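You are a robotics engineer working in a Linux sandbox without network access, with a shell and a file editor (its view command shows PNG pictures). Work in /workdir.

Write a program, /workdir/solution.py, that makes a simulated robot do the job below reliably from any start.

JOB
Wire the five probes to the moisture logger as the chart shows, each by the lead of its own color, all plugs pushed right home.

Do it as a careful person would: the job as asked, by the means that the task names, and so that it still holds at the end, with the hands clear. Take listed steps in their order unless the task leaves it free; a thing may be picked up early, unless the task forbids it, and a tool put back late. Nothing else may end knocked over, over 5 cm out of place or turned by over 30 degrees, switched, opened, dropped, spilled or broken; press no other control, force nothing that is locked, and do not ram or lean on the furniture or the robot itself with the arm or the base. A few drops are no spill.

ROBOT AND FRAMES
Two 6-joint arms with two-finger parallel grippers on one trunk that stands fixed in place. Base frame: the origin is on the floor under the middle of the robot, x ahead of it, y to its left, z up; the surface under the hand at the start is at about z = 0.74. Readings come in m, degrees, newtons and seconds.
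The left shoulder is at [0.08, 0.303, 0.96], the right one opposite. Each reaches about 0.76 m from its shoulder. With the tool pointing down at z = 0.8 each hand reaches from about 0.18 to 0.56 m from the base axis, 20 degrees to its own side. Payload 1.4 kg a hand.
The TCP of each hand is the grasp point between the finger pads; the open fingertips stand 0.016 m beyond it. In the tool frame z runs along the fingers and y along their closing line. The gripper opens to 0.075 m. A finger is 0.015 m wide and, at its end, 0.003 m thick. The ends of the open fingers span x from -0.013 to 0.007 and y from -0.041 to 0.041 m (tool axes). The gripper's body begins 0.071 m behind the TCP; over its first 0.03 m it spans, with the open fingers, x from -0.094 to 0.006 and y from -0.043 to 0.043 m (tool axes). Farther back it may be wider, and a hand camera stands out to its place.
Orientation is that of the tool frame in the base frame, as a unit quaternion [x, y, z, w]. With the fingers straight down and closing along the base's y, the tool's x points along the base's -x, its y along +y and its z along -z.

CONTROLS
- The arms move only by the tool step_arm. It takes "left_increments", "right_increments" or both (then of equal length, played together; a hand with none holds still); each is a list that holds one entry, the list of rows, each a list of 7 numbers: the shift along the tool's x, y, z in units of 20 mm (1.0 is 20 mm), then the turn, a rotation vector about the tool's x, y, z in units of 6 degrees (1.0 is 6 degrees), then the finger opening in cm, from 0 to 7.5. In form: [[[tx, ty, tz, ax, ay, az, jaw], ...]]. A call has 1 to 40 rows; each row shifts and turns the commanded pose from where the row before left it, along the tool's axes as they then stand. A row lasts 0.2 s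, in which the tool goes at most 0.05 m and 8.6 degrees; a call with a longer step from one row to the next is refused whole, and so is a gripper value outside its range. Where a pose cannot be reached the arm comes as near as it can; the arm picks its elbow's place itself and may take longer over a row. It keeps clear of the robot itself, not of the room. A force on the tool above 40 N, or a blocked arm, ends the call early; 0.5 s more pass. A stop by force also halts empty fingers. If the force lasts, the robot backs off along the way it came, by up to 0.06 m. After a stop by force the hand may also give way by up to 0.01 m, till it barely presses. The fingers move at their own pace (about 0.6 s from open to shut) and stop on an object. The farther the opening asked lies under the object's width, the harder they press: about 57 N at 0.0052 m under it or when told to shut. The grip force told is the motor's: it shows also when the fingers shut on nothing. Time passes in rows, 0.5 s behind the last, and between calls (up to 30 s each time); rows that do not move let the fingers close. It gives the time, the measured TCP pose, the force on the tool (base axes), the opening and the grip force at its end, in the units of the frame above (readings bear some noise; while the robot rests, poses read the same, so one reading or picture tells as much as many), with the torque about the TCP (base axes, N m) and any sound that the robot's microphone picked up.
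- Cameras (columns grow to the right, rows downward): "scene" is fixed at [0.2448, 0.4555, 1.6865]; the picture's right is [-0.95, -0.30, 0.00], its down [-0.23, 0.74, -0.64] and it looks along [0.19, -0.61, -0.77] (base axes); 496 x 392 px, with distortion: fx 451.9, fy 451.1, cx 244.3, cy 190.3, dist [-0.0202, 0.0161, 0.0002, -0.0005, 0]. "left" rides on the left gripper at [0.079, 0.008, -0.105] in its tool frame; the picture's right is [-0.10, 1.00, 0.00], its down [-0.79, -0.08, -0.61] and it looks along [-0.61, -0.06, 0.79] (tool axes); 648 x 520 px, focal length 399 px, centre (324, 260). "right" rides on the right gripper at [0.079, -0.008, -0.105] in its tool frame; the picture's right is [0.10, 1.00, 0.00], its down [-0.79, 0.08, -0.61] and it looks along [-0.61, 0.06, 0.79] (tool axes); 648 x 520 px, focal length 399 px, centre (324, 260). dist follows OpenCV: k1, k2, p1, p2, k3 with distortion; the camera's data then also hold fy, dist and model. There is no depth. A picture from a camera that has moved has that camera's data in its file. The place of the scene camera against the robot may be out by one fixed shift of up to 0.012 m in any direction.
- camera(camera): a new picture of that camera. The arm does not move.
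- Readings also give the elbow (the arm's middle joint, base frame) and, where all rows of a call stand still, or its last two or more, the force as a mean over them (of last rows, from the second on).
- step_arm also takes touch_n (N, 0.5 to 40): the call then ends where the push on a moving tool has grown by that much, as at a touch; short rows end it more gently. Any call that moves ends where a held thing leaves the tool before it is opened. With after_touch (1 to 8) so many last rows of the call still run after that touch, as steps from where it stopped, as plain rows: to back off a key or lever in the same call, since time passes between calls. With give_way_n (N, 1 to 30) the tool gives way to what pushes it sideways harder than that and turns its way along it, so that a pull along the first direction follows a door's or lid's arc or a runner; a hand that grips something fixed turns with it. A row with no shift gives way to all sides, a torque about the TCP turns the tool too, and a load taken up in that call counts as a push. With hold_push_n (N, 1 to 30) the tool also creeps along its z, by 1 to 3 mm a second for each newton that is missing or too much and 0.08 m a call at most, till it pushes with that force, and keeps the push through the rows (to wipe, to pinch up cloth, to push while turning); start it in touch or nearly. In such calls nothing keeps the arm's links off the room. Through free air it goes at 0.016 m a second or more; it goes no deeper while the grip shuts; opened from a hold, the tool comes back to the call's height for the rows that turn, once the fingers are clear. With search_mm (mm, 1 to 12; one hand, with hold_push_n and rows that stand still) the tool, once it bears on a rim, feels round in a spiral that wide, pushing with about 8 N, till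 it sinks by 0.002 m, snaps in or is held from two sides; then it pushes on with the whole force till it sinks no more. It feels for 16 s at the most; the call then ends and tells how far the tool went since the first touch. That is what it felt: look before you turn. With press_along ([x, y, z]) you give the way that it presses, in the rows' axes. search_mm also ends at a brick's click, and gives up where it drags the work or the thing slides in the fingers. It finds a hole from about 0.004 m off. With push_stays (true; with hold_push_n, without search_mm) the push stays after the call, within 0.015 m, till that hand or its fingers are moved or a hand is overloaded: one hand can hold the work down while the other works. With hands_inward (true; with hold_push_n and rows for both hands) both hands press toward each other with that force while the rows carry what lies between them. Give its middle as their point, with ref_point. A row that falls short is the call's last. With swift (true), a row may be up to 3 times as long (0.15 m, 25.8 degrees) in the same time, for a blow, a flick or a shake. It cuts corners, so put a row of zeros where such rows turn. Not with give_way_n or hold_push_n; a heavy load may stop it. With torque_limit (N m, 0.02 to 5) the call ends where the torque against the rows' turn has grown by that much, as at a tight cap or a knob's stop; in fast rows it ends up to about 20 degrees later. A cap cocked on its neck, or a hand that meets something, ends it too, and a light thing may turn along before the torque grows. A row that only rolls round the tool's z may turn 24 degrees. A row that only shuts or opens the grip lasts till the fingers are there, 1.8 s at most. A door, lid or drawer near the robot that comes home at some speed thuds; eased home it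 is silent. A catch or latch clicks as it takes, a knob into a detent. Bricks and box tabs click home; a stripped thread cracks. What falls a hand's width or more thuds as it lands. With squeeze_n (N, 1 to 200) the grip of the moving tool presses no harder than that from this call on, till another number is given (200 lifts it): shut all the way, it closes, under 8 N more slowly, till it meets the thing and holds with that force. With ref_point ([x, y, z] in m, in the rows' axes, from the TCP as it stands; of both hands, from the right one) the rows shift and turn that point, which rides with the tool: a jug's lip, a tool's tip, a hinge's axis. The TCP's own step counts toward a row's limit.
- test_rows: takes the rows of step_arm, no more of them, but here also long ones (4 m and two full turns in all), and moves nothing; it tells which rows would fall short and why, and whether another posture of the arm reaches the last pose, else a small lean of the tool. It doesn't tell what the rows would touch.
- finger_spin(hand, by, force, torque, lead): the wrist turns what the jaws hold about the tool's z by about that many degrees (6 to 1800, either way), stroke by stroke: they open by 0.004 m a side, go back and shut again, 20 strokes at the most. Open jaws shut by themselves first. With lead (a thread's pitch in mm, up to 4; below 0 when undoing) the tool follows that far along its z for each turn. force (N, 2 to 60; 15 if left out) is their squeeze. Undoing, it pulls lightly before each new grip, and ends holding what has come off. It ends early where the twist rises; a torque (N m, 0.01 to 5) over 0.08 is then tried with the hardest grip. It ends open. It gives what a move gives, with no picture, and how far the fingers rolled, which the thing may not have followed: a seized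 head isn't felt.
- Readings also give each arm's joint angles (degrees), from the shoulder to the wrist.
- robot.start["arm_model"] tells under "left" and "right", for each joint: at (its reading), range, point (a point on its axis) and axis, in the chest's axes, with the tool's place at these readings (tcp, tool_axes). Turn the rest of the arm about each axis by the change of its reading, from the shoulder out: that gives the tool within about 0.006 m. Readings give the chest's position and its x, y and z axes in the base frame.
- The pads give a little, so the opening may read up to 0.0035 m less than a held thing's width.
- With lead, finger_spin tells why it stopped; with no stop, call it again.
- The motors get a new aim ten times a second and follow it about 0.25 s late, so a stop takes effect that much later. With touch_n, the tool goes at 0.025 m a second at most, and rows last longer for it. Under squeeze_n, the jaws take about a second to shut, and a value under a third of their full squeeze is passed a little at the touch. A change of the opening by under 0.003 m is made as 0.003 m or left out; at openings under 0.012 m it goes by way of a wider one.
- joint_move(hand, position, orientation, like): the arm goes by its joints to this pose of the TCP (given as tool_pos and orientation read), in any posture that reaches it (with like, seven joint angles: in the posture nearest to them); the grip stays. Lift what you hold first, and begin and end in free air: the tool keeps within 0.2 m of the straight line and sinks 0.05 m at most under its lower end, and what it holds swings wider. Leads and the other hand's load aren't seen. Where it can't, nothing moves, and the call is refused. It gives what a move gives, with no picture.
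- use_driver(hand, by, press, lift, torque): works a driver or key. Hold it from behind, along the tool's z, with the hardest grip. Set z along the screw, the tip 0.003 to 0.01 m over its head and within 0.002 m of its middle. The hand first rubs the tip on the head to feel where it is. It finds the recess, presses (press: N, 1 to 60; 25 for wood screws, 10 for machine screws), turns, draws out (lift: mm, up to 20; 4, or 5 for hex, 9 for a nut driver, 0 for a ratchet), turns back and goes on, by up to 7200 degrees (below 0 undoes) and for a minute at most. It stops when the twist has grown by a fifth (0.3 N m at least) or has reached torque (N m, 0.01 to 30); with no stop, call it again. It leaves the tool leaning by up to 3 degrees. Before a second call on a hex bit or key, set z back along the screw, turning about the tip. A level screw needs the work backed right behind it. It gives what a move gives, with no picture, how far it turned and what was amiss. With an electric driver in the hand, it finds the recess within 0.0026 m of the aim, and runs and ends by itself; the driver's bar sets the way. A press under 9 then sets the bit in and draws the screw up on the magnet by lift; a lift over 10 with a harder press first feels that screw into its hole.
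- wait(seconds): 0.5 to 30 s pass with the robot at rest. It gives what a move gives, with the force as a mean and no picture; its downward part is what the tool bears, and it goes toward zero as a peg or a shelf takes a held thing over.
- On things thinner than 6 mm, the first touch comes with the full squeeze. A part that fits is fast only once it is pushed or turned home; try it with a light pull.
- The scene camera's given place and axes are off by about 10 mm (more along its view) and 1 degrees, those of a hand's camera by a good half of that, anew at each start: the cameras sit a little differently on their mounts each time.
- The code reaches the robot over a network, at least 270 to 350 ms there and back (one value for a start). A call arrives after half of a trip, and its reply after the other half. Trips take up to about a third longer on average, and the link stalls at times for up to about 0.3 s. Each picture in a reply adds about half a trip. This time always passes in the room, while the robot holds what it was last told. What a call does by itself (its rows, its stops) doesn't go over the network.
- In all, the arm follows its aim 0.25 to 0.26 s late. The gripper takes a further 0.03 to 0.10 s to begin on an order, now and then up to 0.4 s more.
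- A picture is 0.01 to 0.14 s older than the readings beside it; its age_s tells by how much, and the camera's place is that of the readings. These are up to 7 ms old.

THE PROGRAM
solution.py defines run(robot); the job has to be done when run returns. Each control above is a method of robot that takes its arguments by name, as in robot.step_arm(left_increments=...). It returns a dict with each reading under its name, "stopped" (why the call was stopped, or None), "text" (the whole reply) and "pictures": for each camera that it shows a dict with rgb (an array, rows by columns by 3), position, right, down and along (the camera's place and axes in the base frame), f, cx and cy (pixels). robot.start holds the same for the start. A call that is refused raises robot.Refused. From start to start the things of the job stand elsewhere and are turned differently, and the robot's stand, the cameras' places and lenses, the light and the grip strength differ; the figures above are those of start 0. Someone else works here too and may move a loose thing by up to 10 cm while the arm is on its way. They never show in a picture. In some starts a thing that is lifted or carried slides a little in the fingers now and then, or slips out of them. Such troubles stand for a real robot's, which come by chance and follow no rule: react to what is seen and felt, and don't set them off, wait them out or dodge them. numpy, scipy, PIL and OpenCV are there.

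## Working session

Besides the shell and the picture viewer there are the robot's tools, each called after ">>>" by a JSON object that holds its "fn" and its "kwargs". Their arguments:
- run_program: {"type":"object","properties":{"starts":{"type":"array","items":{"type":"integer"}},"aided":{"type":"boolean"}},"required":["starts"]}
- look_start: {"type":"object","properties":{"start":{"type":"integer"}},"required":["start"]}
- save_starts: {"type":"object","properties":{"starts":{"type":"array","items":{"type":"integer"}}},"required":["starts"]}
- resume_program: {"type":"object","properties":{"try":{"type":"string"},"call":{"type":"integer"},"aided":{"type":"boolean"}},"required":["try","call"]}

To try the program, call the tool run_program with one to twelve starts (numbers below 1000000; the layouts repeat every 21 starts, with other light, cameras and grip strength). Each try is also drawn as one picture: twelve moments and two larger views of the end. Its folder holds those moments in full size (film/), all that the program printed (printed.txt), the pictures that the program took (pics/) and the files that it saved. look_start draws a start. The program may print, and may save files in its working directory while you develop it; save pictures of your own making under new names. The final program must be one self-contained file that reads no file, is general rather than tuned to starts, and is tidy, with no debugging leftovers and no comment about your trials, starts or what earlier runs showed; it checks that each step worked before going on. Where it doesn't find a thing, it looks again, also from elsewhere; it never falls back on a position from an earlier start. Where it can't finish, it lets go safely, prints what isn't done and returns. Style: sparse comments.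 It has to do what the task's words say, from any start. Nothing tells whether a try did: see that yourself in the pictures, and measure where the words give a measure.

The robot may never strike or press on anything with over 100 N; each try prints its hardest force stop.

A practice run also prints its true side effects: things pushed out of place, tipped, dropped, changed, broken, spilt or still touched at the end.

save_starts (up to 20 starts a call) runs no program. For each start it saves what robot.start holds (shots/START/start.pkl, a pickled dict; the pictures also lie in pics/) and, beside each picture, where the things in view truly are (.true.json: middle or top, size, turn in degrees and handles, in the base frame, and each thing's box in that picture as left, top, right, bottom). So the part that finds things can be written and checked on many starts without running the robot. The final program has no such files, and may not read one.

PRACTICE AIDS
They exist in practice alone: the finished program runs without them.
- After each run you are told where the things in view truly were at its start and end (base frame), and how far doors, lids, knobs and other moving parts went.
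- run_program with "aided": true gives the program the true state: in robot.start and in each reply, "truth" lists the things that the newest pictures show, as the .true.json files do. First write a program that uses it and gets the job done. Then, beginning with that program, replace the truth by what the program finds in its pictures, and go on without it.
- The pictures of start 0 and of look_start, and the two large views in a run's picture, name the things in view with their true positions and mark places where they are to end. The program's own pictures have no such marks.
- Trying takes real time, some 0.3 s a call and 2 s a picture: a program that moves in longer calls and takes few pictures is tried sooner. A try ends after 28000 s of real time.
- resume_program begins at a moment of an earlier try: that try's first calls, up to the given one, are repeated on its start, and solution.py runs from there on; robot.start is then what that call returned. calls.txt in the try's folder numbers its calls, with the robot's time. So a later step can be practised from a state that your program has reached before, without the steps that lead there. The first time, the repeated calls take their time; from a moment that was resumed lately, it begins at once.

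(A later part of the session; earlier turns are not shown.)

```bash
cd /workdir && cat src/bench.py
```

```text
def outside(a, b):
    return np.hypot(np.maximum(a, 0), np.maximum(b, 0)) + np.minimum(np.maximum(a, b), 0)


class Bench:
    """Where the logger and the probes stand, and which plugs are in."""

    def __init__(self):
        self.logger = None
        self.sockets = {}
        self.block_yaw = 0.0
        self.wiring = {}
        self.seated = set()
        self.tried, self.doubted = [], []
        self.plugs = {colour: [] for colour in COLOURS}
        self.cords = {colour: np.zeros((0, 3)) for colour in COLOURS}
        self.places = {colour: [] for colour in COLOURS}
        self.ground = self.chart = self.lid_pattern = None

    def ports(self, logger=None):
        x, y, yaw = self.logger if logger is None else logger
        return np.array([x, y, PORT_Z]) + np.outer(np.arange(-2, 3) * PORT_PITCH, [np.cos(yaw), np.sin(yaw), 0])

    def set_ports(self, points):
        along = points[-1] - points[0]
        self.logger = np.r_[points.mean(axis=0)[:2], np.arctan2(along[1], along[0])]

    def boxes(self):
        """The logger and the wood block: middle, long axis, half length, half width, top."""
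        along = heading(np.degrees(self.logger[2]))
        boxes = [(flat(self.logger) - PORT_SETBACK * np.cross(UP, along), along, 0.12, 0.0425, PORT_Z)]
        if "green" in self.sockets:
            boxes.append((flat(self.sockets["green"]), heading(self.block_yaw), 0.07, 0.0475, PROBE_TOP))
        return boxes

    def lid(self, skew=0, margin=0):
        half = 0.126 + margin, 0.048 + margin
        return level_grid(at_height(self.logger, PORT_Z), np.degrees(self.logger[2]) + skew, half, 0.001)

    def posts(self):
        """All that is round: middle, radius, top."""
        posts = [(hole, 0.008, hole[2] + 0.042) for hole in (self.hole(*key) for key in self.seated)]
        for colour, socket in self.sockets.items():
            posts.append((socket, SOCKET_RADIUS, SOCKET_Z))
            if colour == "white":
                posts += [(socket, 0.029, PROBE_TOP), (socket, 0.052, TABLE + 0.008)]
            elif colour != "green":
                posts.append((socket, 0.05, PROBE_TOP))
        return posts

    def hole(self, colour, end):
        return self.sockets[colour] if end == "probe" else self.ports()[self.wiring[colour]]

    def anchor(self, colour):
        """The top of the one plug of this lead that is in, or None."""
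        return next((self.hole(*key) + 0.04 * UP for key in self.seated if key[0] == colour), None)

    def tug(self, colour, places):
        """The cost of the pull on the seated plug of a lead when the other is brought to these places."""
        span = lengths(flat(places - (places if self.anchor(colour) is None else self.anchor(colour))))
        return np.where(span < 0.38, 200 * np.maximum(span - 0.3, 0), np.inf)

    def expect(self, colour, *places):
        """Forget how a lead lay, and note where to look for it."""
        self.plugs[colour], self.cords[colour] = [], np.zeros((0, 3))
        self.places[colour] = [at_height(place, TABLE) for place in places]

    def lead_room(self, colour, points):
        """The distance of points from the other leads."""
        others = [c for c in COLOURS if c != colour]
        plugs = [centre + np.outer([-0.02, 0, 0.02], axis) for c in others for centre, axis in self.plugs[c]]
        return np.minimum(distances(points, [self.cords[c] for c in others]), distances(points, plugs) - 0.01)

    def clearance(self, points, chart=True):
        """The distance of points from the nearest thing on the table."""
        sides = [(lengths((points - middle)[..., :2]) - radius, top) for middle, radius, top in self.posts()]
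        for middle, along, long, wide, top in self.boxes():
            a, b = abs((points - middle) @ along) - long, abs((points - middle) @ np.cross(UP, along)) - wide
            sides.append((outside(a, b), top))
        room = np.min([outside(side, points[..., 2] - top) for side, top in sides], axis=0)
        if chart and self.chart is not None:
            room = np.minimum(room, self.mapped(self.chart, points) + 0.3 * (points[..., 2] - TABLE))
        return room

    def litter_room(self, points, but):
        """The level distance of each set of points from the loose plugs, leaving out the plug at the given place."""
        room = np.ones(len(points))
        for centre, axis in itertools.chain(*self.plugs.values()):
            offset = points - centre
            gap = outside(abs(offset @ axis) - 0.018, abs(offset @ np.cross(UP, axis)) - PLUG_RADIUS).min(axis=1)
            room = np.where(lengths(but - centre) > 0.006, np.minimum(room, gap), room)
        return room

    def walls(self):
        """Places at the foot of upright faces to lever a pin against, the way into the face, and how little they are liked."""
        for light, (middle, along, long, wide, _) in enumerate(self.boxes()):
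            across = np.cross(UP, along)
            for normal, depth, side, half in ((along, long, across, wide), (across, wide, along, min(long, 0.105))):
                half -= 0.015 + 0.012 * light
                for sign, shift, skew in itertools.product((-1, 1), np.linspace(-half, half, 7), (0, 15, -15)):
                    yield (middle + sign * depth * normal + shift * side + TABLE * UP, turn(UP * np.radians(skew)) @ normal * -sign,
                           5 * light + 35 * abs(shift) + abs(skew) / 6)
        for colour, socket in self.sockets.items():
            for angle in range(0, 360, 15) if colour not in ("green", "white") else ():
                yield at_height(socket, TABLE) + 0.05 * heading(angle), -heading(angle), 2

    def in_sight(self, view, points):
        """Whether nothing stands between the camera and these points."""
        rise = (view.origin - points) / (view.origin[2] - points[..., 2:])
        seen = np.min([self.clearance(points + rise * h, False) for h in (0.006, 0.02, 0.035, 0.045, 0.06)], axis=0) > 0
        if self.chart is not None:
            seen &= (self.mapped(self.chart, points) > 0) & (self.mapped(self.ground, points) > -0.012)
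        return seen

    @staticmethod
    def mapped(grid, points):
        return sample(grid, (points[..., 1::-1] - MAP_CORNER[::-1]) / MAP_CELL)

    def footing(self, points):
        """How much free table there is round these points."""
        return np.minimum(self.clearance(points), self.mapped(self.ground, points))

    def note(self, view):
        """Bring the places of the probes and the logger up to date with a picture."""
        for colour, uv in find_sockets(view):
            socket = view.on_plane(uv, SOCKET_Z)
            if (colour, "probe") not in self.seated and norm(socket - view.origin) < 0.4:
                if colour not in self.sockets or 0.01 < norm(socket - self.sockets[colour]) < 0.13:
                    log('  SOCKET MOVED', view.n, colour, socket * 1000)
                    self.sockets[colour] = socket
        self.track_logger(view)

    def shown(self, view, points):
        return view.shows(points) & self.in_sight(view, points) & (lengths(points - view.origin) < 0.42)

    def track_logger(self, view):
        """Find the lid's print in a picture and follow the logger if it has moved. False if it is not found."""
        def fit(skew, reach):
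            return (*match(pattern(view, self.lid(skew, reach)), self.lid_pattern), skew)

        if view.shows(self.lid()).mean() < 0.2 or norm(view.origin - self.ports()[2]) > 0.45:
            return False
        score, shift, skew = fit(0, 0.008)
        log('  lid', view.n, round(float(score), 2), shift, 'share', view.shows(self.lid()).mean().round(2))
        if score < 0.44:
            score, shift, skew = max((fit(skew, 0.14) for skew in range(-30, 31, 3)), key=lambda f: f[0] - abs(f[2]) / 300)
            log('  lid wide', round(float(score), 2), shift, skew)
        if score > 0.44 and (skew or norm(shift) > 6):
            yaw = self.logger[2] + np.radians(skew)
            self.logger = np.r_[self.logger[:2] + (turn(UP * yaw) @ np.r_[shift, 0])[:2] / 1000, yaw]
            log('  LOGGER MOVED', self.logger * 1000)
        return score > 0.44

    def map_table(self, views):
        """Distances to the table's rim and to the foot of the chart, and how the wood block is turned."""
        points = np.dstack(np.meshgrid(*(np.arange(n) * MAP_CELL + c for n, c in zip(MAP_SIZE, MAP_CORNER)),
                                       [TABLE], indexing="ij"))
        bare = np.any([view.shows(points) & (sample(view.table, view.project(points)) > 0.5) for view in views], axis=0)
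        disc = cv2.getStructuringElement(cv2.MORPH_ELLIPSE, (9, 9))
        room = self.clearance(points, False)
        top = cv2.morphologyEx(np.uint8(bare | (room < 0.015)), cv2.MORPH_OPEN, np.ones((3, 3)))
        top = cv2.morphologyEx(top, cv2.MORPH_CLOSE, disc)
        behind = points[..., 0] > self.logger[0] + 0.12
        top[behind & (room < 0.06)] = 1
        labels = cv2.connectedComponents(top)[1]
        top = labels == np.median(labels[room < 0])

        def distance(mask):
            inner, outer = (cv2.distanceTransform(np.uint8(m), cv2.DIST_L2, 5) for m in (mask, ~mask))
            return (inner - outer) * MAP_CELL

        self.ground = distance(top)
        self.chart = distance(top | (points[..., 0] < self.logger[0] + 0.22) | (abs(points[..., 1] - self.logger[1]) > 0.4))
        self.turn_block(views)

    def turn_block(self, views):
        if "green" not in self.sockets:
            return
        rim = np.array([(a * 0.066, b * 0.0435, 0) for a in np.linspace(-1, 1, 13) for b in np.linspace(-1, 1, 9)
                        if max(abs(a), abs(b)) == 1])
        yaws = np.arange(0, 180, 1.5)
        points = at_height(self.sockets["green"], PROBE_TOP) + rim @ turns(UP, np.radians(yaws)).transpose(0, 2, 1)
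        misses = sum(np.sum(view.shows(points) & (sample(view.shade("wood"), view.project(points)) < 0), axis=1)
                     for view in views if view.shows(self.sockets["green"]))
        if np.ndim(misses):
            self.block_yaw = yaws[sum(np.roll(misses, k) * (6 - abs(k)) for k in range(-5, 6)).argmin()]

    def guess_sockets(self, sights):
        middle = self.ports()[2]
        for colour in COLOURS:
            points = np.reshape([view.on_plane(uv, SOCKET_Z) for view, _, sockets, _ in sights
                                 for c, uv in sockets if c == colour], (-1, 3))
            points = points[(lengths(points - middle) < 0.5) & (abs(points[:, 0] - middle[0]) < 0.26)]
            if len(points):
                close = lengths(points[:, None] - points) < 0.04
                self.sockets[colour] = np.median(points[close[close.sum(axis=1).argmax()]], axis=0)

    def calibrate(self, arms, tips, sights, loose):
        """Fit the errors of the arms and cameras together with the places of the ports, sockets and plugs."""
        things = [(c, "socket", socket) for c, socket in self.sockets.items()]
        things += [(c, "plug", centre) for c, plugs in self.plugs.items() for centre, _ in plugs]
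        places = np.array([place for _, _, place in things]).reshape(-1, 3)
        marks = []
        for view, rings, sockets, plugs in sights:
            seen = []
            for kind, found, reach in (("socket", sockets, 0.05 if loose else 0.015), ("plug", plugs, 0.02)):
                for colour, uv in found:
                    gaps = [(norm(view.on_plane(uv, place[2]) - place), k) for k, (*name, place) in enumerate(things)
                            if name == [colour, kind]]
                    if gaps and min(gaps)[0] < reach:
                        seen.append((5 + min(gaps)[1], uv))
            points = view.on_plane(rings, PORT_Z)
            row = row_of_ports(points)
            if row is not None:
                seen += enumerate(rings[row])
            elif not loose:
                gaps = lengths(points[:, None] - self.ports())
                seen += [(gap.argmin(), uv) for gap, uv in zip(gaps, rings) if gap.min() < 0.012]
            if seen:
                marks.append((view, [k for k, _ in seen], np.array([uv for _, uv in seen])))
        errors = np.r_[np.radians([1, 1, 1, 2, 1.5, 3]), [0.01] * 3, np.radians([0.7] * 3), 0.008, 0.004, 0.003]
        spread = np.r_[errors, errors, 0.1, 0.1, 0.3, [0.1] * 2 * len(places)]
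        prior = np.r_[np.zeros(30), self.logger, places[:, :2].ravel()]

        @functools.lru_cache(4)
        def cameras(arm, _):
            return {view: arm.eye(*arm.pose(view.q)) for view, _, _ in marks if view.arm is arm}

        def misses(x):
            arms[0].errors, arms[1].errors, self.logger, places[:, :2] = x[:15], x[15:30], x[30:33], x[33:].reshape(-1, 2)
            points, out = np.vstack([self.ports(), places]), [(x - prior) / spread]
            for view, which, uv in marks:
                view.origin, view.axes = cameras(view.arm, view.arm.errors.tobytes())[view]
                out.append((view.project(points[which]) - uv).ravel())
            for view, uv in tips:
                view.origin, view.axes = view.arm.eye(np.zeros(3), np.eye(3))
                out.append((view.project(FINGERTIPS) - uv).ravel())
            return np.concatenate(out)

        fit = least_squares(misses, np.r_[arms[0].errors, arms[1].errors, prior[30:]], x_scale=spread,
                            loss="soft_l1" if loose else "cauchy", f_scale=2.0, max_nfev=25)
        left = misses(fit.x)[len(prior):]
        self.sockets = dict(zip(self.sockets, places))
        for view, *_ in sights:
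            view.place()
        log('calibrated', len(left), np.median(abs(left)).round(2), np.mean(abs(left) > 3).round(2), self.logger * 1000, {c: s[:2] * 1000 for c, s in self.sockets.items()})
        for arm in arms: log(arm.side, np.degrees(arm.errors[:6]), arm.errors[6:9] * 1000, np.degrees(arm.errors[9:12]), arm.errors[12:] * 1000)
```

```bash
cd /workdir && cat src/plan.py
```

```text
def hand_points():
    """Points on the shut fingers, the gripper's body and the camera (tool axes), and the finger each moves with."""
    z, flank, thick = np.array(FINGER[::-1]).T
    points = []
    for h in np.linspace(0.016, -0.054, 8):
        back = np.interp(h, z, flank)
        points += [(x, sign * np.interp(h, z, thick), h, sign)
                   for x in np.linspace(0.007, back, 2 - int(back / 0.02)) for sign in (-1, 1)]
    points += itertools.product(np.linspace(-0.094, 0.006, 6), np.linspace(-0.05, 0.05, 6), (-0.062, -0.1), [0])
    points += [(x, y, z, 0) for x, z in ((0.03, -0.085), (0.055, -0.088), (0.08, -0.09), (0.1, -0.1), (0.108, -0.125))
               for y in (-0.028, -0.01, 0.01, 0.028)]
    return np.array(points)[:, :3], np.outer(np.array(points)[:, 3], [0, 0.5, 0])


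HAND, HAND_OPENS = hand_points()


def hand_at(p, R, opening):
    return p[..., None, :] + (HAND + np.multiply.outer(opening, HAND_OPENS)) @ np.swapaxes(R, -1, -2)


def hand_room(bench, points):
    return np.minimum(bench.clearance(points).min(axis=-1), points[..., HAND[:, 2] < -0.02, 2].min(axis=-1) - TABLE)


def grasp_pose(centre, axis, part, tilt):
    """The pose that pinches a level part with the fingertips down on what it lies on."""
    R = np.stack([axis, np.cross(axis, UP), 0 * axis - UP], axis=-1) @ tilt
    corners = np.array([(x, y * (part.radius + 0.003), 0.016) for x in (-0.004, 0.007) for y in (-1, 1)])
    up = R[..., 2, :]
    depth = (part.height + (up @ corners.T).min(axis=-1)) / up[..., 2]
    return centre - part.setback * axis - depth[..., None] * R[..., 2], R


def one_rod(centre, axis):
    return centre[None], axis[None], np.zeros(1)


def batches(costs, possible, size):
    """The indices of the possible choices, the cheapest first, in parts of that size."""
    order = np.argsort(costs)
    order = order[possible[order]][:40 * size]
    return [order[k:k + size] for k in range(0, len(order), size)]


def plan_grasp(arm, bench, rods, part, angles):
    """The cheapest grasp of one of the rods (middles, axes, costs) at one of the angles (skew, lean, pitch, cost)."""
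    centres, axes, costs = (np.repeat(item, len(angles), axis=0) for item in rods)
    tilts = np.tile(Rot.from_euler("ZXY", angles[:, :3], degrees=True).as_matrix(), (len(rods[0]), 1, 1))
    p, R = grasp_pose(centres, axes, part, tilts)
    above = p - HOVER * R[..., 2]
    margin = np.minimum(arm.margin(p, R), arm.margin(above, R))
    costs = costs + np.tile(angles[:, 3], len(rods[0])) + 0.3 * shortfall(margin, 10)
    costs += sum(20 * (lengths(centres - part.setback * axes - place) < 0.015) for place in bench.tried)
    best = Grasp(np.inf)
    for some in batches(costs, margin > 2, 100):
        if costs[some[0]] > best.cost:
            break
        for spare, penalty in ((0.018, 0), (0.011, 2)):
            skew = np.arctan2(abs(tilts[some, 0, 1]), abs(tilts[some, 1, 1]))
            opening = np.minimum((2 * part.radius + spare + 0.01 * np.sin(skew)) / np.cos(skew), 0.055)
            low = hand_at(p[some] + 0.005 * UP * (part is CORD), R[some], opening)
            room = np.minimum(hand_room(bench, low), hand_room(bench, hand_at(above[some], R[some], opening)))
            room = np.minimum(room, bench.litter_room(low[:, :8], centres[some]) + 0.002)
            total = np.where(room > 0.002, costs[some] + penalty + 600 * shortfall(room, 0.012), np.inf)
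            if total.min() < best.cost:
                k = some[total.argmin()]
                best = Grasp(total.min(), arm, centres[k], axes[k], part, tilts[k], opening[total.argmin()], angles, k // len(angles))
    return best


def pivot_path(wall, held, goal, overlap, angles):
    """Poses that carry the pinch up and toward a wall, round the pin's tip, till the plug has these angles to the fingers.

    wall holds the place of the tip, the way into the wall and how far the hand leans at first, once or for many walls.
    """
    tip, inward, first = wall
    share = np.reshape((held - np.array(angles)) / (held - goal + 3), (-1,) + (1,) * np.ndim(tip))
    lean = np.radians(first + (goal - 8 - first) * np.minimum(share, 1))
    slope = lean + np.radians(90 - held + share * (held - goal + 3))
    x, z = inward * np.cos(lean) - UP * np.sin(lean), -UP * np.cos(lean) - inward * np.sin(lean)
    R = np.stack([x, np.cross(z, x), z], axis=-1)
    pinch = inward * (overlap * np.minimum(0.3 + 5 * share, 1) - LEVER * np.cos(slope)) + UP * (0.005 * share + LEVER * np.sin(slope))
    return tip + pinch - R @ PINCH, R


def plan_pivot(arm, bench, colour, held, goal, start):
    """The cheapest wall at which a plug, held at that angle to the fingers, can be levered round to the goal."""
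    styles = ((0, 0.009), (9, 0.009), (18, 0.009), (9, 0.019), (18, 0.019))
    feet, inward, costs, flatter, height = (np.array(part) for part in zip(*(
        wall + style for wall, style in itertools.product(bench.walls(), styles))))
    walls = feet + np.outer(height, UP), inward, (max(held - 60, goal - 8) - flatter)[:, None]
    costs += flatter / 7 + 150 * (height - 0.009) + 15 * lengths(flat(feet - start)) + bench.tug(colour, feet)
    costs += 200 * shortfall(bench.lead_room(colour, feet - 0.02 * inward), 0.02)
    p, R = pivot_path(walls, held, goal, 0, np.linspace(held, goal - 3, 4))
    p, R = np.vstack([p, p[[0, 3]] - 0.025 * inward + [[0 * UP], [0.05 * UP]]]), R[[0, 1, 2, 3, 0, 3]]
    margin = arm.margin(p.reshape(-1, 3), R.reshape(-1, 3, 3)).reshape(len(p), -1).min(axis=0)
    costs += 0.3 * shortfall(margin, 10)
    best = np.inf, None
    for part in batches(costs, margin > 3, 30):
        if costs[part[0]] >= best[0]:
            break
        room = bench.clearance(hand_at(p[:, part], R[:, part], 0.013))
        room = np.min([room[..., HAND[:, 2] < -0.02].min(axis=(0, 2)), room[4].min(axis=1),
                       bench.clearance(walls[0][part] - 0.05 * inward[part]) - 0.02], axis=0)
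        total = np.where(room > 0.002, costs[part] + 400 * shortfall(room, 0.01), np.inf)
        if total.min() < best[0]:
            best = total.min(), [item[part[total.argmin()]] for item in walls]
    return best


def plan_seat(arm, bench, hole, plug, trail):
    """The cost and the axes of the best way to hold a plug (tip and axis in the tool's axes) upright over a hole."""
    upright = frame(-UP, unit(arm.base - flat(hole))) @ frame(plug[1], np.array([1.0, 0, 0])).T
    rolls = np.arange(-100, 101, 10)
    R = turns(UP, np.radians(rolls)) @ upright
    p = hole - R @ plug[0]
    margin = np.minimum(arm.margin(p + 0.025 * UP, R), arm.margin(p - 0.04 * UP, R))
    room = bench.clearance(hand_at(p - PIN_LENGTH * UP, R, 0.024)[:, HAND[:, 2] < -0.02]).min(axis=-1)
    costs = abs(rolls) / 60 + 2 * (1 + R[:, :, 0] @ trail) + 0.3 * np.maximum(15 - margin, 0) + 300 * np.maximum(0.02 - room, 0)
    costs[(margin < 2) | (room < 0.002)] = np.inf
    return costs.min(), R[costs.argmin()]


def held_at(angle):
    """The tip and the axis, in the tool's axes, of a plug that points so many degrees away from the fingers."""
    axis = turn([0, np.radians(angle), 0]) @ UP
    return PINCH + (LEVER - 0.002) * axis, axis


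def gripped(grasp):
    tip, axis = held_at(np.sign(grasp.tilt[0, 0]) * np.degrees(np.arccos(grasp.tilt[0, 2])))
    return tip + grasp.part.setback * axis, axis


def grasp_angles(skews, leans, pitches, extra):
    """Rows of skew, lean, pitch and cost. Fingers that both lean and point back reach only the top of a rod."""
    angles = np.array(list(itertools.product(skews, leans, pitches)), float)
    slant, lean, pitch = abs(np.sin(np.radians(angles[:, 0]))), abs(angles[:, 1]), angles[:, 2]
    return np.column_stack([angles, (3 + lean / 2) * slant + 6 * slant ** 2 + extra(slant, lean, pitch)])


SKEWS = np.array([0, 18, -18, 36, -36, 52, -52])
CORD_ANGLES = grasp_angles(
    np.r_[SKEWS, SKEWS + 180], (0, 8, -8, 15, -15), (0, 12, -12, 24, -24, -36),
    lambda slant, lean, pitch: (lean / 4.5) ** 2 + abs(pitch) / 15 + shortfall(pitch, -12) * (0.1 + 2 * slant + lean / 8))
PLUG_ANGLES = grasp_angles(
    np.r_[SKEWS, SKEWS + 180], (0, 8, -8, 16, -16, 24, -24), (0, 12, -12, 24, -24, -33, 31),
    lambda slant, lean, pitch: (lean / 12) ** 2 + abs(pitch) / 15 + 20 * ((lean > 8) & (pitch < -12)))
NECK_ANGLES = np.vstack([grasp_angles(
    SKEWS[:3] + back, range(-42, 43, 7), pitches,
    lambda slant, lean, pitch: 6 + (lean / 22) ** 4 + abs(pitch) / 15 + shortfall(pitch, -12) * lean / 40)
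    for back, pitches in ((0, (-12, 0, 10, 18, 25, 31)), (180, (0, -12, -24, -33)))])
PIN_FIRST_ANGLES = grasp_angles(
    range(-36, 37, 12), range(-12, 13, 6), (-15, -8, 0, 8, 15, 22),
    lambda slant, lean, pitch: (lean / 6) ** 2 + abs(pitch - 15) / 10 + shortfall(pitch, 0) / 2 + 20 * ((lean > 8) & (pitch < -12)))


def roll_of(arm):
    p, R = arm.pose()
    return roll_to(arm, p, turn(np.cross(-UP, R[:, 2])).T @ R[:, 0])


def roll_to(arm, p, toward):
    """The roll, within the wrist's range, that turns the camera from the base's side to that side."""
    inward = unit(arm.base - flat(p))
    return np.clip(np.arctan2(np.cross(inward, toward)[2], inward @ toward), -1.88, 1.88)


def hanging_pose(arm, p, roll):
    """The pose at p, or nearer to the base if need be, that leans away from the base no more than it must."""
    inward = unit(arm.base - flat(p))
    R = turns(np.cross(UP, inward), np.radians(np.arange(121))) @ frame(-UP, turn(UP * roll) @ inward)
    for back in np.arange(0, 0.3, 0.01):
        margin = arm.margin(p + back * inward, R)
        if margin.max() > 4:
            break
    return p + back * inward, R[np.minimum(margin, 12).argmax()]


def glide(arm, start, end, count):
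    """Hanging poses from one point and roll to another, starting and ending gently."""
    shares = 0.5 - 0.5 * np.cos(np.linspace(0, np.pi, count + 1)[1:])
    return [hanging_pose(arm, x[:3], x[3]) for x in np.r_[start] + np.outer(shares, np.r_[end] - np.r_[start])]


def dangling(arm, point, roll, plug):
    """The hanging pose at which the cord of a held plug comes down from that point."""
    return hanging_pose(arm, point + 0.06 * flat(hanging_pose(arm, point, roll)[1] @ plug[1]), roll)


def overreach(arm, points):
    return 200 * np.maximum(lengths(points - arm.kin.point[1]) - 0.71, 0)


def lanes(bench, length, gaps, skews, straights=(1,)):
    """Lines of points that lead away from the logger's ends; after a straight part they bend away from the robot."""
    middle, along = bench.boxes()[0][:2]
    back = np.cross(UP, along)
    sign, gap, shift, skew, straight = np.array(list(itertools.product(
        (-1, 1), gaps, np.linspace(-0.06, 0.06, 9), skews, straights))).T[..., None, None]
    bend = np.radians(skew) + np.clip((np.arange(0, length, LANE_STEP)[:, None] - straight) / 0.07, 0, 1.7)
    steps = LANE_STEP * (sign * np.cos(bend) * along + np.sin(bend) * back)
    tips = middle + sign * (0.12 + gap) * along + shift * back + TABLE * UP
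    return tips + np.cumsum(steps, axis=1) - steps


def pick_costs(centres, axes, seats):
    """How awkward it is to plug in plugs that lie about so. seats tells for each arm how awkward all but the grasp is."""
    costs = 0
    for near in axes @ turns(UP, np.radians([-18, 0, 18])):
        options = []
        for skew in SKEWS[:5]:
            pose = grasp_pose(centres + 0.015 * near, near, PLUG, Rot.from_euler("ZY", (skew, 10), degrees=True).as_matrix())
            options += [min(seat, 30) + abs(skew) / 10 + np.clip(10 - arm.margin(*pose), 0, 16) for arm, seat in seats.items()]
        costs += np.min(options, axis=0) / 3
    return costs


def spot_costs(bench, colour, lines, seats):
    """How bad a place the start of each line is for the pin of a plug."""
    tips, outs, beds = lines[:, 0], (lines[:, 1] - lines[:, 0]) / LANE_STEP, (lines[:, :2] + lines[:, 1:3]) / 2
    costs = pick_costs(tips + LEVER * outs + PLUG_RADIUS * UP, -outs, seats)
    costs += 300 * shortfall(bench.footing(beds).min(axis=1), 0.06)
    costs += 400 * shortfall(bench.lead_room(colour, beds).min(axis=1), 0.035)
    return costs + 30 * lengths(flat(tips - bench.hole(colour, "port"))) + 15 * lengths(flat(tips - bench.hole(colour, "probe")))


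def resting_pose(arm, bench, line, plug):
    """The pose and the roll that put a held plug, or else a cord, down at the start of a line; None if there are none."""
    out = unit(line[1] - line[0])
    toward = np.cross(UP, out) * np.sign(out[1]) if plug is None else -out * np.sign(plug[1][0])
    place = line[0] + (LEVER if plug is None else norm(plug[0] - PINCH)) * out + 0.02 * UP
    roll = roll_to(arm, place, toward)
    p, R = hanging_pose(arm, place, roll)
    if plug is not None:
        ends = np.array([plug[0], plug[0] - 0.014 * plug[1], plug[0] - 0.045 * plug[1], [0, 0, 0.016]]) @ R[2]
        p[2] = TABLE - np.min(ends - [0, 0.005, 0.005, 0.001])
    if (norm(flat(p - place)) < 0.005 and R[:, 0] @ toward > 0.7 and arm.margin(np.array([p, p + 0.08 * UP]), R).min() > 2
            and hand_room(bench, hand_at(p, R, 0.024)) > 0.004):
        return (p, R), roll
    return None


def plan_place(arm, bench, colour, plug, seats):
    """The best way to put the loose plug of a lead down beside the logger, its cord running back to the seated one."""
    lines = lanes(bench, 0.125, (0.08, 0.11, 0.14, 0.18, 0.22, 0.26), range(-180, 180, 20))
    back = flat(bench.anchor(colour) - lines[:, 1])
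    bend = np.arccos(np.clip(np.sum(back * (lines[:, 1] - lines[:, 0]), axis=1) / lengths(back) / LANE_STEP, -1, 1))
    costs = spot_costs(bench, colour, lines, seats) + 60 * shortfall(bench.mapped(bench.ground, lines[:, 3:]).min(axis=1), 0.11)
    costs += bench.tug(colour, lines[:, 2]) + 80 * shortfall(lengths(back), 0.23) + 3 * bend ** 2
    best = Lay(np.inf)
    for k in np.argsort(costs)[:400]:
        if costs[k] >= best.cost:
            break
        rest = resting_pose(arm, bench, lines[k], plug)
        if rest and costs[k] + 30 * (1 + rest[0][1][2, 2]) < best.cost:
            best = Lay(costs[k] + 30 * (1 + rest[0][1][2, 2]), [rest[0]], rest[1], lines[k, :2])
    return best


def plan_lay(arm, bench, colour, plug, seats):
    """The best way to lay out a whole lead that hangs by one plug, or else by its cord, along the table's front."""
    lines = lanes(bench, LEAD_LENGTH, (0.04, 0.06, 0.09), (-12, 0, 12), (0.2, 0.26, 0.32, 0.38, 0.44))
    slopes = lines + np.outer(LANE_STEP * np.arange(lines.shape[1]) - 0.045, UP)
    costs = spot_costs(bench, colour, lines, seats) + overreach(arm, slopes).max(axis=1) / 2
    for weight, room, wanted in ((300, bench.mapped(bench.ground, lines), 0.08), (200, bench.clearance(lines[:, 3:]), 0.04),
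                                 (200, bench.lead_room(colour, lines), 0.04)):
        costs += weight * shortfall(room.min(axis=1), wanted + 0.03 * (plug is None))
    for k in np.argsort(costs)[:200]:
        rest = resting_pose(arm, bench, lines[k], plug)
        if rest:
            pose, roll = rest
            poses = [hanging_pose(arm, p, roll) if plug is None else dangling(arm, p, roll, plug) for p in slopes[k, :3:-1]]
            return Lay(costs[k], poses + [pose], roll, lines[k])
    return Lay(np.inf)


def beds(bench, colour, end, seats):
    """Lines round one hole of a lead on which its other plug may come to rest: their costs, points and ways out."""
    outs = circle(1.0, 180)
    lines = at_height(bench.hole(colour, end), TABLE) + np.linspace(0.27, 0.42, 6)[:, None] * outs[:, None]
    room = np.minimum(bench.clearance(lines), bench.mapped(bench.ground, lines) - 0.01)
    costs = 300 * shortfall(room.min(axis=1), 0.08) + 400 * shortfall(bench.lead_room(colour, lines).min(axis=1), 0.04)
    costs += 50 * np.maximum(lines[:, 3, 0] - bench.logger[0] - 0.05, 0) + pick_costs(lines[:, 1] + PLUG_RADIUS * UP, outs, seats)
    costs += sum(1.5 * (outs @ unit(flat(bench.hole(*key) - bench.hole(colour, end))) > 0.9) for key in bench.seated)
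    return costs + 5 * lengths(flat(lines[:, 3] - bench.hole(colour, other(end)))), lines, outs


def plan_trail(arm, bench, colour, end, plug, seats):
    """The best way to bring a lead that hangs by one plug down to that plug's hole, the rest trailing on the table."""
    costs, lines, outs = beds(bench, colour, end, seats)
    costs += overreach(arm, lines[:, -1] + 0.45 * UP)
    k, hole = costs.argmin(), bench.hole(colour, end)
    roll = roll_to(arm, hole, -outs[k])
    poses = [dangling(arm, p, roll, plug) for p in np.linspace(lines[k, -1] + 0.45 * UP, hole + 0.12 * UP, 14)]
    return Lay(costs[k], poses, roll, lines[k])


def plan_draw(arm, bench, colour, end, way, side, seats):
    """The best way to lay out the loose plug of a lead whose other plug is in, with the cord held so far from that.

    The loose end leaves the fingers on that side of the tool's x.
    """
    best, foot = Lay(np.inf), at_height(bench.anchor(colour), TABLE)
    for cost, line, out in sorted(zip(*beds(bench, colour, other(end), seats)), key=lambda bed: bed[0])[:40]:
        place = foot + (way - 0.11) * out + 0.035 * UP
        roll = roll_to(arm, place, side * out)
        p, R = hanging_pose(arm, place, roll)
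        while hand_room(bench, hand_at(p, R, 0.024)) < 0.01:
            p = p + 0.01 * UP
        cost += 100 * norm(p - place) + 30 * (1 + R[2, 2])
        if cost < best.cost:
            best = Lay(cost, [hanging_pose(arm, foot + (way - 0.06) * out + 0.15 * UP, roll), (p, R)], roll, line)
    return best


def cord_rods(bench, cord, axes, way, others, best_way):
    """Where a traced cord may be pinched: level rods that point along it, their costs, and the way to each."""
    offsets, further = cord - cord[:, None], way - way[:, None]
    near = lengths(offsets) < 0.02
    sense = np.sum(near * further * np.sum(offsets * axes[:, None], axis=2), axis=1)
    level = flat(axes) * np.where(sense < 0, -1, 1)[:, None]
    room = np.minimum(bench.clearance(cord), cord[:, 2] - TABLE)
    centres = cord - np.outer(np.minimum(room - CORD_RADIUS, 0.012), UP)
    costs = 80 * abs(way - best_way) + 15 * axes[:, 2] ** 2 + 15 * np.any(near & (abs(further) > 0.06), axis=1)
    costs += 1500 * shortfall(distances(centres, others), 0.025) + 3 * (centres[:, 2] > TABLE + 0.008)
    some = np.unique(np.rint(cord / 0.015), axis=0, return_index=True)[1]
    return (centres[some], level[some] / lengths(level[some])[:, None], costs[some]), way[some]


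def sliding_poses(arm, bench, tips):
    """The cost and the poses that lead the shut fingertips through these points, leaning no more than they must."""
    leans, best = np.arange(0, 46, 3), (np.inf, None)
    for roll in np.radians([-100, -60, 0, 60, 100]):
        poses = []
        for tip in tips:
            inward = unit(arm.base - flat(tip))
            R = turns(np.cross(UP, inward), np.radians(leans)) @ frame(-UP, turn(UP * roll) @ inward)
            p = tip - R @ FINGERTIPS.mean(axis=0)
            reached = np.minimum(arm.margin(p, R), arm.margin(p + 0.03 * UP, R)) > 4
            if reached.any():
                poses.append((p[reached.argmax()], R[reached.argmax()]))
        if len(poses) == len(tips):
            room = min(hand_room(bench, hand_at(p, R, 0.0)) for p, R in poses)
            cost = 20 * (1 + poses[0][1][2, 2]) + 400 * max(0.015 - room, 0)
            if room > 0.005 and cost < best[0]:
                best = cost, poses
    return best


def plan_drag(arm, bench, cord, axes, way):
    """The best way to hook a cord with the shut fingers and to drag it over the table to where it can be grasped."""
    def trouble(points):
        return 150 * np.maximum(lengths(flat(points - arm.base)) - 0.52, 0) + 200 * shortfall(bench.footing(points), 0.06)

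    some = np.unique(np.rint(cord / 0.02), axis=0, return_index=True)[1]
    some = some[(cord[some, 2] < TABLE + 0.008) & (abs(way[some] - way.max() / 2) < way.max() / 2 - 0.03)]
    node, angle, length = np.reshape(list(itertools.product(some, range(24), (0.05, 0.08, 0.11))), (-1, 3)).T
    points, toward = at_height(cord[node.astype(int)], TABLE + 0.002), circle(1.0, 24)[angle.astype(int)]
    square = abs(np.cross(axes[node.astype(int)], toward)[:, 2])
    paths = np.linspace(points - toward * 0.02 / np.maximum(square, 0.7)[:, None], points + toward * length[:, None], 6, axis=1)
    costs = trouble(paths[:, -1]) + 10 * (1 - square) + sum(5 * (lengths(points - place) < 0.03) for place in bench.tried)
    possible = (square > 0.7) & (bench.footing(paths).min(axis=1) > 0.018) & (trouble(paths[:, -1]) < trouble(points) - 4)
    best = Lay(np.inf)
    for k, in batches(costs, possible, 1):
        cost, poses = sliding_poses(arm, bench, paths[k]) if costs[k] < best.cost else (np.inf, None)
        if costs[k] + cost < best.cost:
            best = Lay(costs[k] + cost, poses, None, np.array([points[k], paths[k, -1]]))
    return best
```

```bash
cd /workdir && sed -n 1,330p src/job.py
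```

```text
class Unfinished(Exception):
    pass


class Job:
    def __init__(self, robot):
        self.robot = robot
        self.arms = [Arm(robot, side) for side in ("left", "right")]
        self.bench = Bench()
        self.busy = None

    def park(self, arm):
        outward = heading(60 * arm.sign)
        p = arm.base + 0.3 * outward + 1.05 * UP
        arm.travel(p, arm.upright(p, -outward, 25))

    def use(self, arm):
        if self.busy not in (None, arm):
            self.park(self.busy)
            arm.settle()
        self.busy = arm
        return arm

    def nearest(self, point):
        return min(self.arms, key=lambda arm: norm(arm.base - flat(point)) - 0.06 * (arm is self.busy))

    def glance(self, target, distance=0.3, roll=0, arm=None):
        """A picture from above the target, or None if no arm gets there."""
        arm = arm or self.nearest(target)
        inward = unit(arm.base - flat(target))
        for lean, extra in sorted(itertools.product(range(0, 55, 6), range(-100, 101, 20)),
                                  key=lambda c: c[0] + abs(c[1]) / 2):
            R = arm.upright(target, turn(UP * np.radians(roll + extra)) @ inward, lean)
            eye, axes = arm.eye(np.zeros(3), R)
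            sight = axes @ unit([0, -0.3, 1])
            p = target - sight * max(distance, (0.9 + eye[2] - target[2]) / max(-sight[2], 0.3)) - eye
            if arm.margin(p, R) > 4:
                arm.jaw = 7.5
                self.use(arm).travel(p, R)
                return arm.look()
        return None

    def survey(self):
        """Find the logger, the probes, the table's rim and the leads, and calibrate both arms on the way."""
        bench, sights, tips = self.bench, [], []

        def note(view):
            if view is not None:
                sights.append((view, find_rings(view), find_sockets(view), []))

        self.use(self.arms[1])
        for arm in self.arms:
            for bearing, radius, lean in ((50, 0.3, 3), (30, 0.42, 10), (0, 0.42, 10), (0, 0.23, 0),
                                          (-40, 0.29, 3), (-32, 0.42, 10)):
                outward = heading(bearing * arm.sign)
                p = arm.base + radius * outward + UP
                self.use(arm).travel(p, arm.upright(p, -outward, lean))
                note(arm.look())
        for attempt in range(6):
            points = max((view.on_plane(rings, PORT_Z) for view, rings, *_ in sights[::-1]),
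                         key=lambda points: len(points) + 10 * (row_of_ports(points) is not None))
            if row_of_ports(points) is not None:
                bench.set_ports(points[row_of_ports(points)])
                break
            if len(points):
                note(self.glance(np.median(points, axis=0), 0.36, (0, 40, -40)[attempt % 3]))
        else:
            raise Unfinished("the logger was not found")
        ports = bench.ports()
        main = self.nearest(ports[2])
        for arm in sorted(self.arms, key=lambda arm: arm is main):
            if arm is main:
                shots = [(ports[0], 0.24, 70), (ports[1], 0.22, 10), (ports[2] + [0.06, 0, 0], 0.32, 0),
                         (ports[3], 0.22, -20), (ports[4], 0.24, -75)]
            else:
                end = ports[0 if arm.sign > 0 else 4]
                shots = [(end + [0.05, 0, 0], 0.3, 50), (end, 0.28, 0), (end + [0.1, 0.1 * arm.sign, 0], 0.28, -60)]
            for shot in [(ports[2] + [0.1, 0.48 * arm.sign, 0], 0.38, 0)] + shots:
                note(self.glance(*shot, arm))
            own = [view for view, *_ in sights if view.arm is arm]
            pixels = find_fingertips(own)
            if pixels is not None:
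                tips.append((own[0], pixels))
        bench.guess_sockets(sights)
        for loose in (True, False):
            bench.calibrate(self.arms, tips, sights, loose)
        views = [view for view, *_ in sights]
        bench.map_table(views)
        for colour in COLOURS:
            bench.plugs[colour] = merge_plugs(views, colour, bench)
            for view, _, _, plugs in sights:
                plugs += [(colour, view.project(centre)) for centre, *_ in find_plugs(view, colour, bench)]
        bench.calibrate(self.arms, tips, sights, False)
        bench.map_table(views)
        lid = bench.lid()
        bench.lid_pattern = pattern(max(views, key=lambda view: view.shows(lid).mean() - norm(view.origin - ports[2]) / 2), lid)
        for colour in COLOURS:
            bench.plugs[colour] = merge_plugs(views, colour, bench)
            bench.cords[colour] = trace_cord(find_cord(views, colour, bench, TABLE + 0.009, 0.6), None)[0]
            bench.places[colour] = [centre for centre, _ in bench.plugs[colour]] or list(bench.cords[colour][::50])
        for view in views:
            bench.note(view)
        self.study_chart(main)

    def study_chart(self, arm):
        for aside, lean in itertools.product((0, 0.15, -0.15, 0.3, -0.3), (38, 46)):
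            outward = unit(flat(self.bench.ports()[2]) + [0.4, aside, 0] - arm.base)
            p = arm.base + 0.36 * outward + 1.05 * UP
            arm.jaw = 0
            self.use(arm).travel(p, arm.upright(p, -outward, lean))
            self.bench.wiring = read_chart(arm.look())
            if self.bench.wiring:
                return
        raise Unfinished("the chart could not be read")

    def inspect(self, target, distance=0.3, rolls=(0,)):
        views = list(filter(None, (self.glance(target, distance, roll) for roll in rolls)))
        for view in views:
            self.bench.note(view)
        return views

    def spot_plugs(self, colour, views):
        bench = self.bench
        bench.plugs[colour] = merge_plugs(views, colour, bench)[:2 if bench.anchor(colour) is None else 1]
        bench.places[colour] = [centre for centre, _ in bench.plugs[colour]] or bench.places[colour]
        log('located', colour, *[str(c * 1000) + str(a[:2] * 100) for c, a in bench.plugs[colour]], len(views), 'views', views and true_all(views[0], colour, self))
        return views

    def locate(self, colour):
        """Look for the loose plugs of a lead where they are expected."""
        views = []
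        for target in self.bench.places[colour]:
            if not any(self.bench.shown(view, target + circle(0.04, 8)).mean() > 0.7 for view in views):
                views += self.inspect(target)
        return self.spot_plugs(colour, views)

    def traced(self, colour, views):
        """A cord's points, directions and ways; a loose lead is first taken to lie flat on the table."""
        anchor = self.bench.anchor(colour)
        for top, least in ((TABLE + 0.009, 0.6), (0.93, 1.0))[anchor is not None:]:
            cord, axes, way = trace_cord(find_cord(views, colour, self.bench, top, least), anchor)
            if way.max(initial=0) > 0.25:
                break
        return cord, axes, way

    def search(self, colour):
        """Follow the cord of a lead in pictures from three sides: from where it is expected, else all over the table."""
        bench, views, visited = self.bench, [], []
        anchor, known, middle = bench.anchor(colour), bench.places[colour], at_height(bench.ports()[2], TABLE)
        if anchor is None:
            grid = [middle + [x, y, 0] for x in (0, 0.27) for y in np.arange(-0.5, 0.51, 0.25)]
            targets = known + sorted(grid, key=lambda place: norm(place - (known + [middle])[0]))
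        else:
            targets = [anchor + 0.25 * (place - anchor) for place in known[:1]] + [anchor] + known + list(anchor + circle(0.15, 4))
        while targets and (anchor is None or len(views) < 9):
            target = targets.pop(0)
            if distances(flat(target), visited) < 0.08:
                continue
            visited.append(flat(target))
            first = self.inspect(target, 0.38)
            if first and cord_mask(first[0], colour).sum() > 150:
                views = views[-6:] + first + self.inspect(target, 0.38, (80, -80))
                cord, _, way = self.traced(colour, views)
                log('  traced', colour, [view.n for view in views], len(way), way.max(initial=0).round(2))
                if way.max(initial=0) > (0.25 if anchor is None else 0.38):
                    break
                targets[:0] = cord[np.argsort(way)[-1:]]
        return self.spot_plugs(colour, views)

    def seat_costs(self, colour, end):
        """For each arm: the cost of plugging into that hole, and the best angle between the plug and the fingers."""
        hole = self.bench.hole(colour, end)
        return {arm: min((plan_seat(arm, self.bench, hole, held_at(angle - 4), heading(0))[0] + (angle - 19) ** 2 / 30, angle)
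                         for angle in range(22, 44, 3)) for arm in self.arms}

    def seats(self, colour, end):
        """For each arm: the usual cost of standing a plug up and plugging it into that hole."""
        hole = self.bench.hole(colour, end)
        return {arm: cost + (plan_pivot(arm, self.bench, colour, 78, goal, hole)[0] if cost < np.inf else 0)
                for arm, (cost, goal) in self.seat_costs(colour, end).items()}

    def plan_plugging(self, colour, end):
        """The best way to pick up a plug of a lead and to stand it up for that hole: extra cost, grasp and angle."""
        bench, best = self.bench, (np.inf, None, None)
        usual = min(*self.seats(colour, end).values(), 30)
        for arm, (seat, goal) in self.seat_costs(colour, end).items():
            for centre, axis in bench.plugs[colour]:
                grasp = plan_grasp(arm, bench, one_rod(centre, axis), PLUG, PIN_FIRST_ANGLES)
                cost = seat + grasp.cost - usual
                if cost < best[0]:
                    cost += plan_pivot(arm, bench, colour, angle_of(gripped(grasp)), goal, centre)[0]
                    log('    option', arm.side, centre * 1000, 'seat', round(seat, 1), goal, 'grasp', round(grasp.cost, 1), 'usual', round(usual, 1), 'extra', round(cost, 1))
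                    if cost < best[0]:
                        best = cost, grasp, goal
        return best

    def plan_put_down(self, arm, colour, end, plug):
        plan = plan_lay if self.bench.anchor(colour) is None else plan_place
        return plan(arm, self.bench, colour, plug, self.seats(colour, end))

    def plan_by_plug(self, colour, end):
        """The best grasp of a plug or its neck for moving a lead."""
        best = np.inf, Grasp(np.inf)
        kinds = (PLUG, PLUG_ANGLES), (NECK, NECK_ANGLES)
        for kind, arm, (centre, axis) in itertools.product(kinds, self.arms, self.bench.plugs[colour]):
            grasp = plan_grasp(arm, self.bench, one_rod(centre, axis), *kind)
            if grasp.cost < best[0]:
                cost = grasp.cost + self.plan_put_down(arm, colour, end, gripped(grasp)).cost
                log('  by plug', arm.side, centre * 1000, *np.round([grasp.cost, cost], 1))
                if cost < best[0]:
                    best = cost, grasp
        return best[1]

    def plan_by_cord(self, colour, end, views, traced):
        """The best grasp of the cord for moving a lead, the way along the cord to it, and how to lay the lead out."""
        bench, anchor, best = self.bench, self.bench.anchor(colour), (np.inf, Grasp(np.inf), None, None)
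        others = [find_cord(views, c, bench) for c in COLOURS if c != colour]
        rods, ways = cord_rods(bench, *traced, others, traced[2].max() / 2 if anchor is None else 0.34)
        for arm in self.arms:
            grasp = plan_grasp(arm, bench, rods, CORD, CORD_ANGLES)
            if grasp.arm:
                lay = (self.plan_put_down(arm, colour, end, None) if anchor is None else
                       plan_draw(arm, bench, colour, end, ways[grasp.which], np.sign(grasp.tilt[0, 0]), self.seats(colour, end)))
                log('  by cord', arm.side, grasp.centre * 1000, *np.round([grasp.cost, lay.cost, ways[grasp.which]], 2))
                if grasp.cost + lay.cost < best[0]:
                    best = grasp.cost + lay.cost, grasp, ways[grasp.which], lay
        return best[1:]

    def sight_rod(self, view, colour, grasp, cord):
        """The middle and the axis of the plug or the piece of cord that is about to be grasped, or None."""
        if grasp.part is CORD:
            across = np.cross(UP, grasp.axis)
            shift = cord_shift(view, colour, grasp.centre + cord, across)
            return None if shift is None else (grasp.centre + shift * across, grasp.axis)
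        seen = [plug[:2] for plug in find_plugs(view, colour, self.bench)
                if plug[1] @ grasp.axis > 0.7 and norm(plug[0] - grasp.centre) < 0.02]
        return min(seen, key=lambda plug: norm(plug[0] - grasp.centre), default=None)

    def approach(self, grasp, colour):
        """Come down over a plug or a cord, looking at it twice. Gives the grasp as it then stands, or None."""
        bench, arm, cord = self.bench, self.use(grasp.arm), self.bench.cords[colour] - grasp.centre
        spot = grasp.centre - grasp.part.setback * grasp.axis
        doubts, tries = (sum(norm(place - spot) < 0.015 for place in places) for places in (bench.doubted, bench.tried))
        arm.settle()
        for gap, go in ((HOVER, arm.travel), (0.024, arm.move)):
            p, R = grasp_pose(grasp.centre, grasp.axis, grasp.part, grasp.tilt)
            arm.jaw = 100 * grasp.opening
            go(p - gap * R[:, 2], R)
            view = arm.look()
            seen = self.sight_rod(view, colour, grasp, cord[lengths(cord - 0.006 * UP) < 0.02])
            log('  seen', view.n, seen and ((seen[0] - grasp.centre) * 1000, seen[1][:2] * 100))
            if seen:
                grasp = grasp._replace(centre=seen[0], axis=seen[1])
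            if gap == HOVER and not (seen or doubts) and view.shows(grasp.centre + np.outer([-0.022, 0, 0.022], grasp.axis)).all():
                bench.doubted.append(spot)
                return None
            if gap == HOVER and grasp.part is PLUG and tries < 2 and crowding(view, grasp.centre, grasp.axis) > 0.16:
                log('! crowded')
                bench.tried.append(spot)
                return None
            if arm.margin(*grasp_pose(grasp.centre, grasp.axis, grasp.part, grasp.tilt)) < -1:
                alike = grasp.angles[np.cos(np.radians(grasp.angles[:, 0])) * grasp.tilt[0, 0] > 0]
                grasp = plan_grasp(arm, bench, one_rod(grasp.centre, grasp.axis), grasp.part, alike)
                log('! replan', round(grasp.cost, 1))
                if grasp.arm is None:
                    bench.tried.append(spot)
                    return None
        return grasp

    def pinch(self, grasp):
        """Set the fingers down round a part of a lead, shut them and lift it. False if they then hold nothing."""
        arm, part = grasp.arm, grasp.part
        p, R = grasp_pose(grasp.centre, grasp.axis, part, grasp.tilt)
        p = p + (0.008 * abs(grasp.tilt[0, 1]) - 0.002) * grasp.axis * (part is PLUG)
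        # A leaning hand shuts toward its lower finger, which stays where it stands on the table.
        p = p + R[:, 1] * np.clip(0.9 * R[2, 1], -0.5, 0.5) * min(grasp.opening / 2 - part.radius, 0.009)
        arm.move(p - 0.014 * R[:, 2], R, rest=1)
        if norm(np.cross(arm.pose()[0] - p, R[:, 2])) > 0.002:
            arm.inch(arm.joints(p - 0.012 * R[:, 2], R) - arm.q - arm.slack, 2)
        arm.move(p - 0.004 * UP, R, 0.006)
        if arm.pose()[0][2] < p[2] - 0.002:
            arm.move(p - 0.01 * UP, R, 0.006, 1)
        for _ in range(3 if grasp.centre[2] < TABLE + 0.008 else 0):
            if arm.rise(-0.004 - 0.004 * (abs(R[2, 1]) > 0.2)) > -0.002:
                break
        log('  off', R.T @ (arm.pose()[0] - p) * 1000)
        if abs(R[2, 1]) > 0.1 and part is not PLUG:
            arm.grip(1.25, squeeze_n=20)
            arm.rise(-0.006)
            log('  off2', R.T @ (arm.pose()[0] - p) * 1000, arm.look().n)
        arm.grip(0, squeeze_n=20)
        arm.grip(0, 2, squeeze_n=part.squeeze)
        log('  off3', R.T @ (arm.pose()[0] - p) * 1000)
        if arm.holds(part):
            arm.move(p - (HOVER if part is PLUG else 0.02) * R[:, 2], R, 0.015)
        log('  holds', arm.holds(part), arm.opening)
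        return arm.holds(part)

    def pick_up(self, planned, colour):
        """Take a lead by a plug or by its cord. Gives the grasp as it was made, or None."""
        log('grasp', planned.arm.side, planned.part.radius, planned.centre * 1000, 'cost', round(planned.cost, 1), Rot.from_matrix(planned.tilt).as_euler('ZXY', degrees=True), planned.opening)
        bench, grasp = self.bench, self.approach(planned, colour)
        if grasp and self.pinch(grasp):
            bench.expect(colour, *bench.places[colour])
            grasp.arm.tether = bench.anchor(colour)
            return grasp
        if grasp:
            bench.tried.append(planned.centre - planned.part.setback * planned.axis)
            self.let_go(grasp.arm)
        return None

    def let_go(self, arm):
        arm.held = arm.tether = None
        arm.grip(2.4)
        p, R = arm.pose()
        arm.move(p + 0.05 * UP, R, 0.012, 0)

    def leave(self, arm, colour, places):
        """Let go of a lead, which is to lie at these places, or else somewhere under the hand."""
        self.bench.expect(colour, *([arm.tip()] + self.bench.places[colour][:2] if places is None else places))
        self.let_go(arm)

    def convey(self, arm, *stages):
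        """Follow lists of poses one after the other. False as soon as the lead is lost."""
        for poses in stages:
            arm.follow([pose for a, b in zip([arm.pose()] + poses, poses) for pose in arm.line(a, b, 0.022)], 4)
            if not arm.holds():
                log('! LOST')
```

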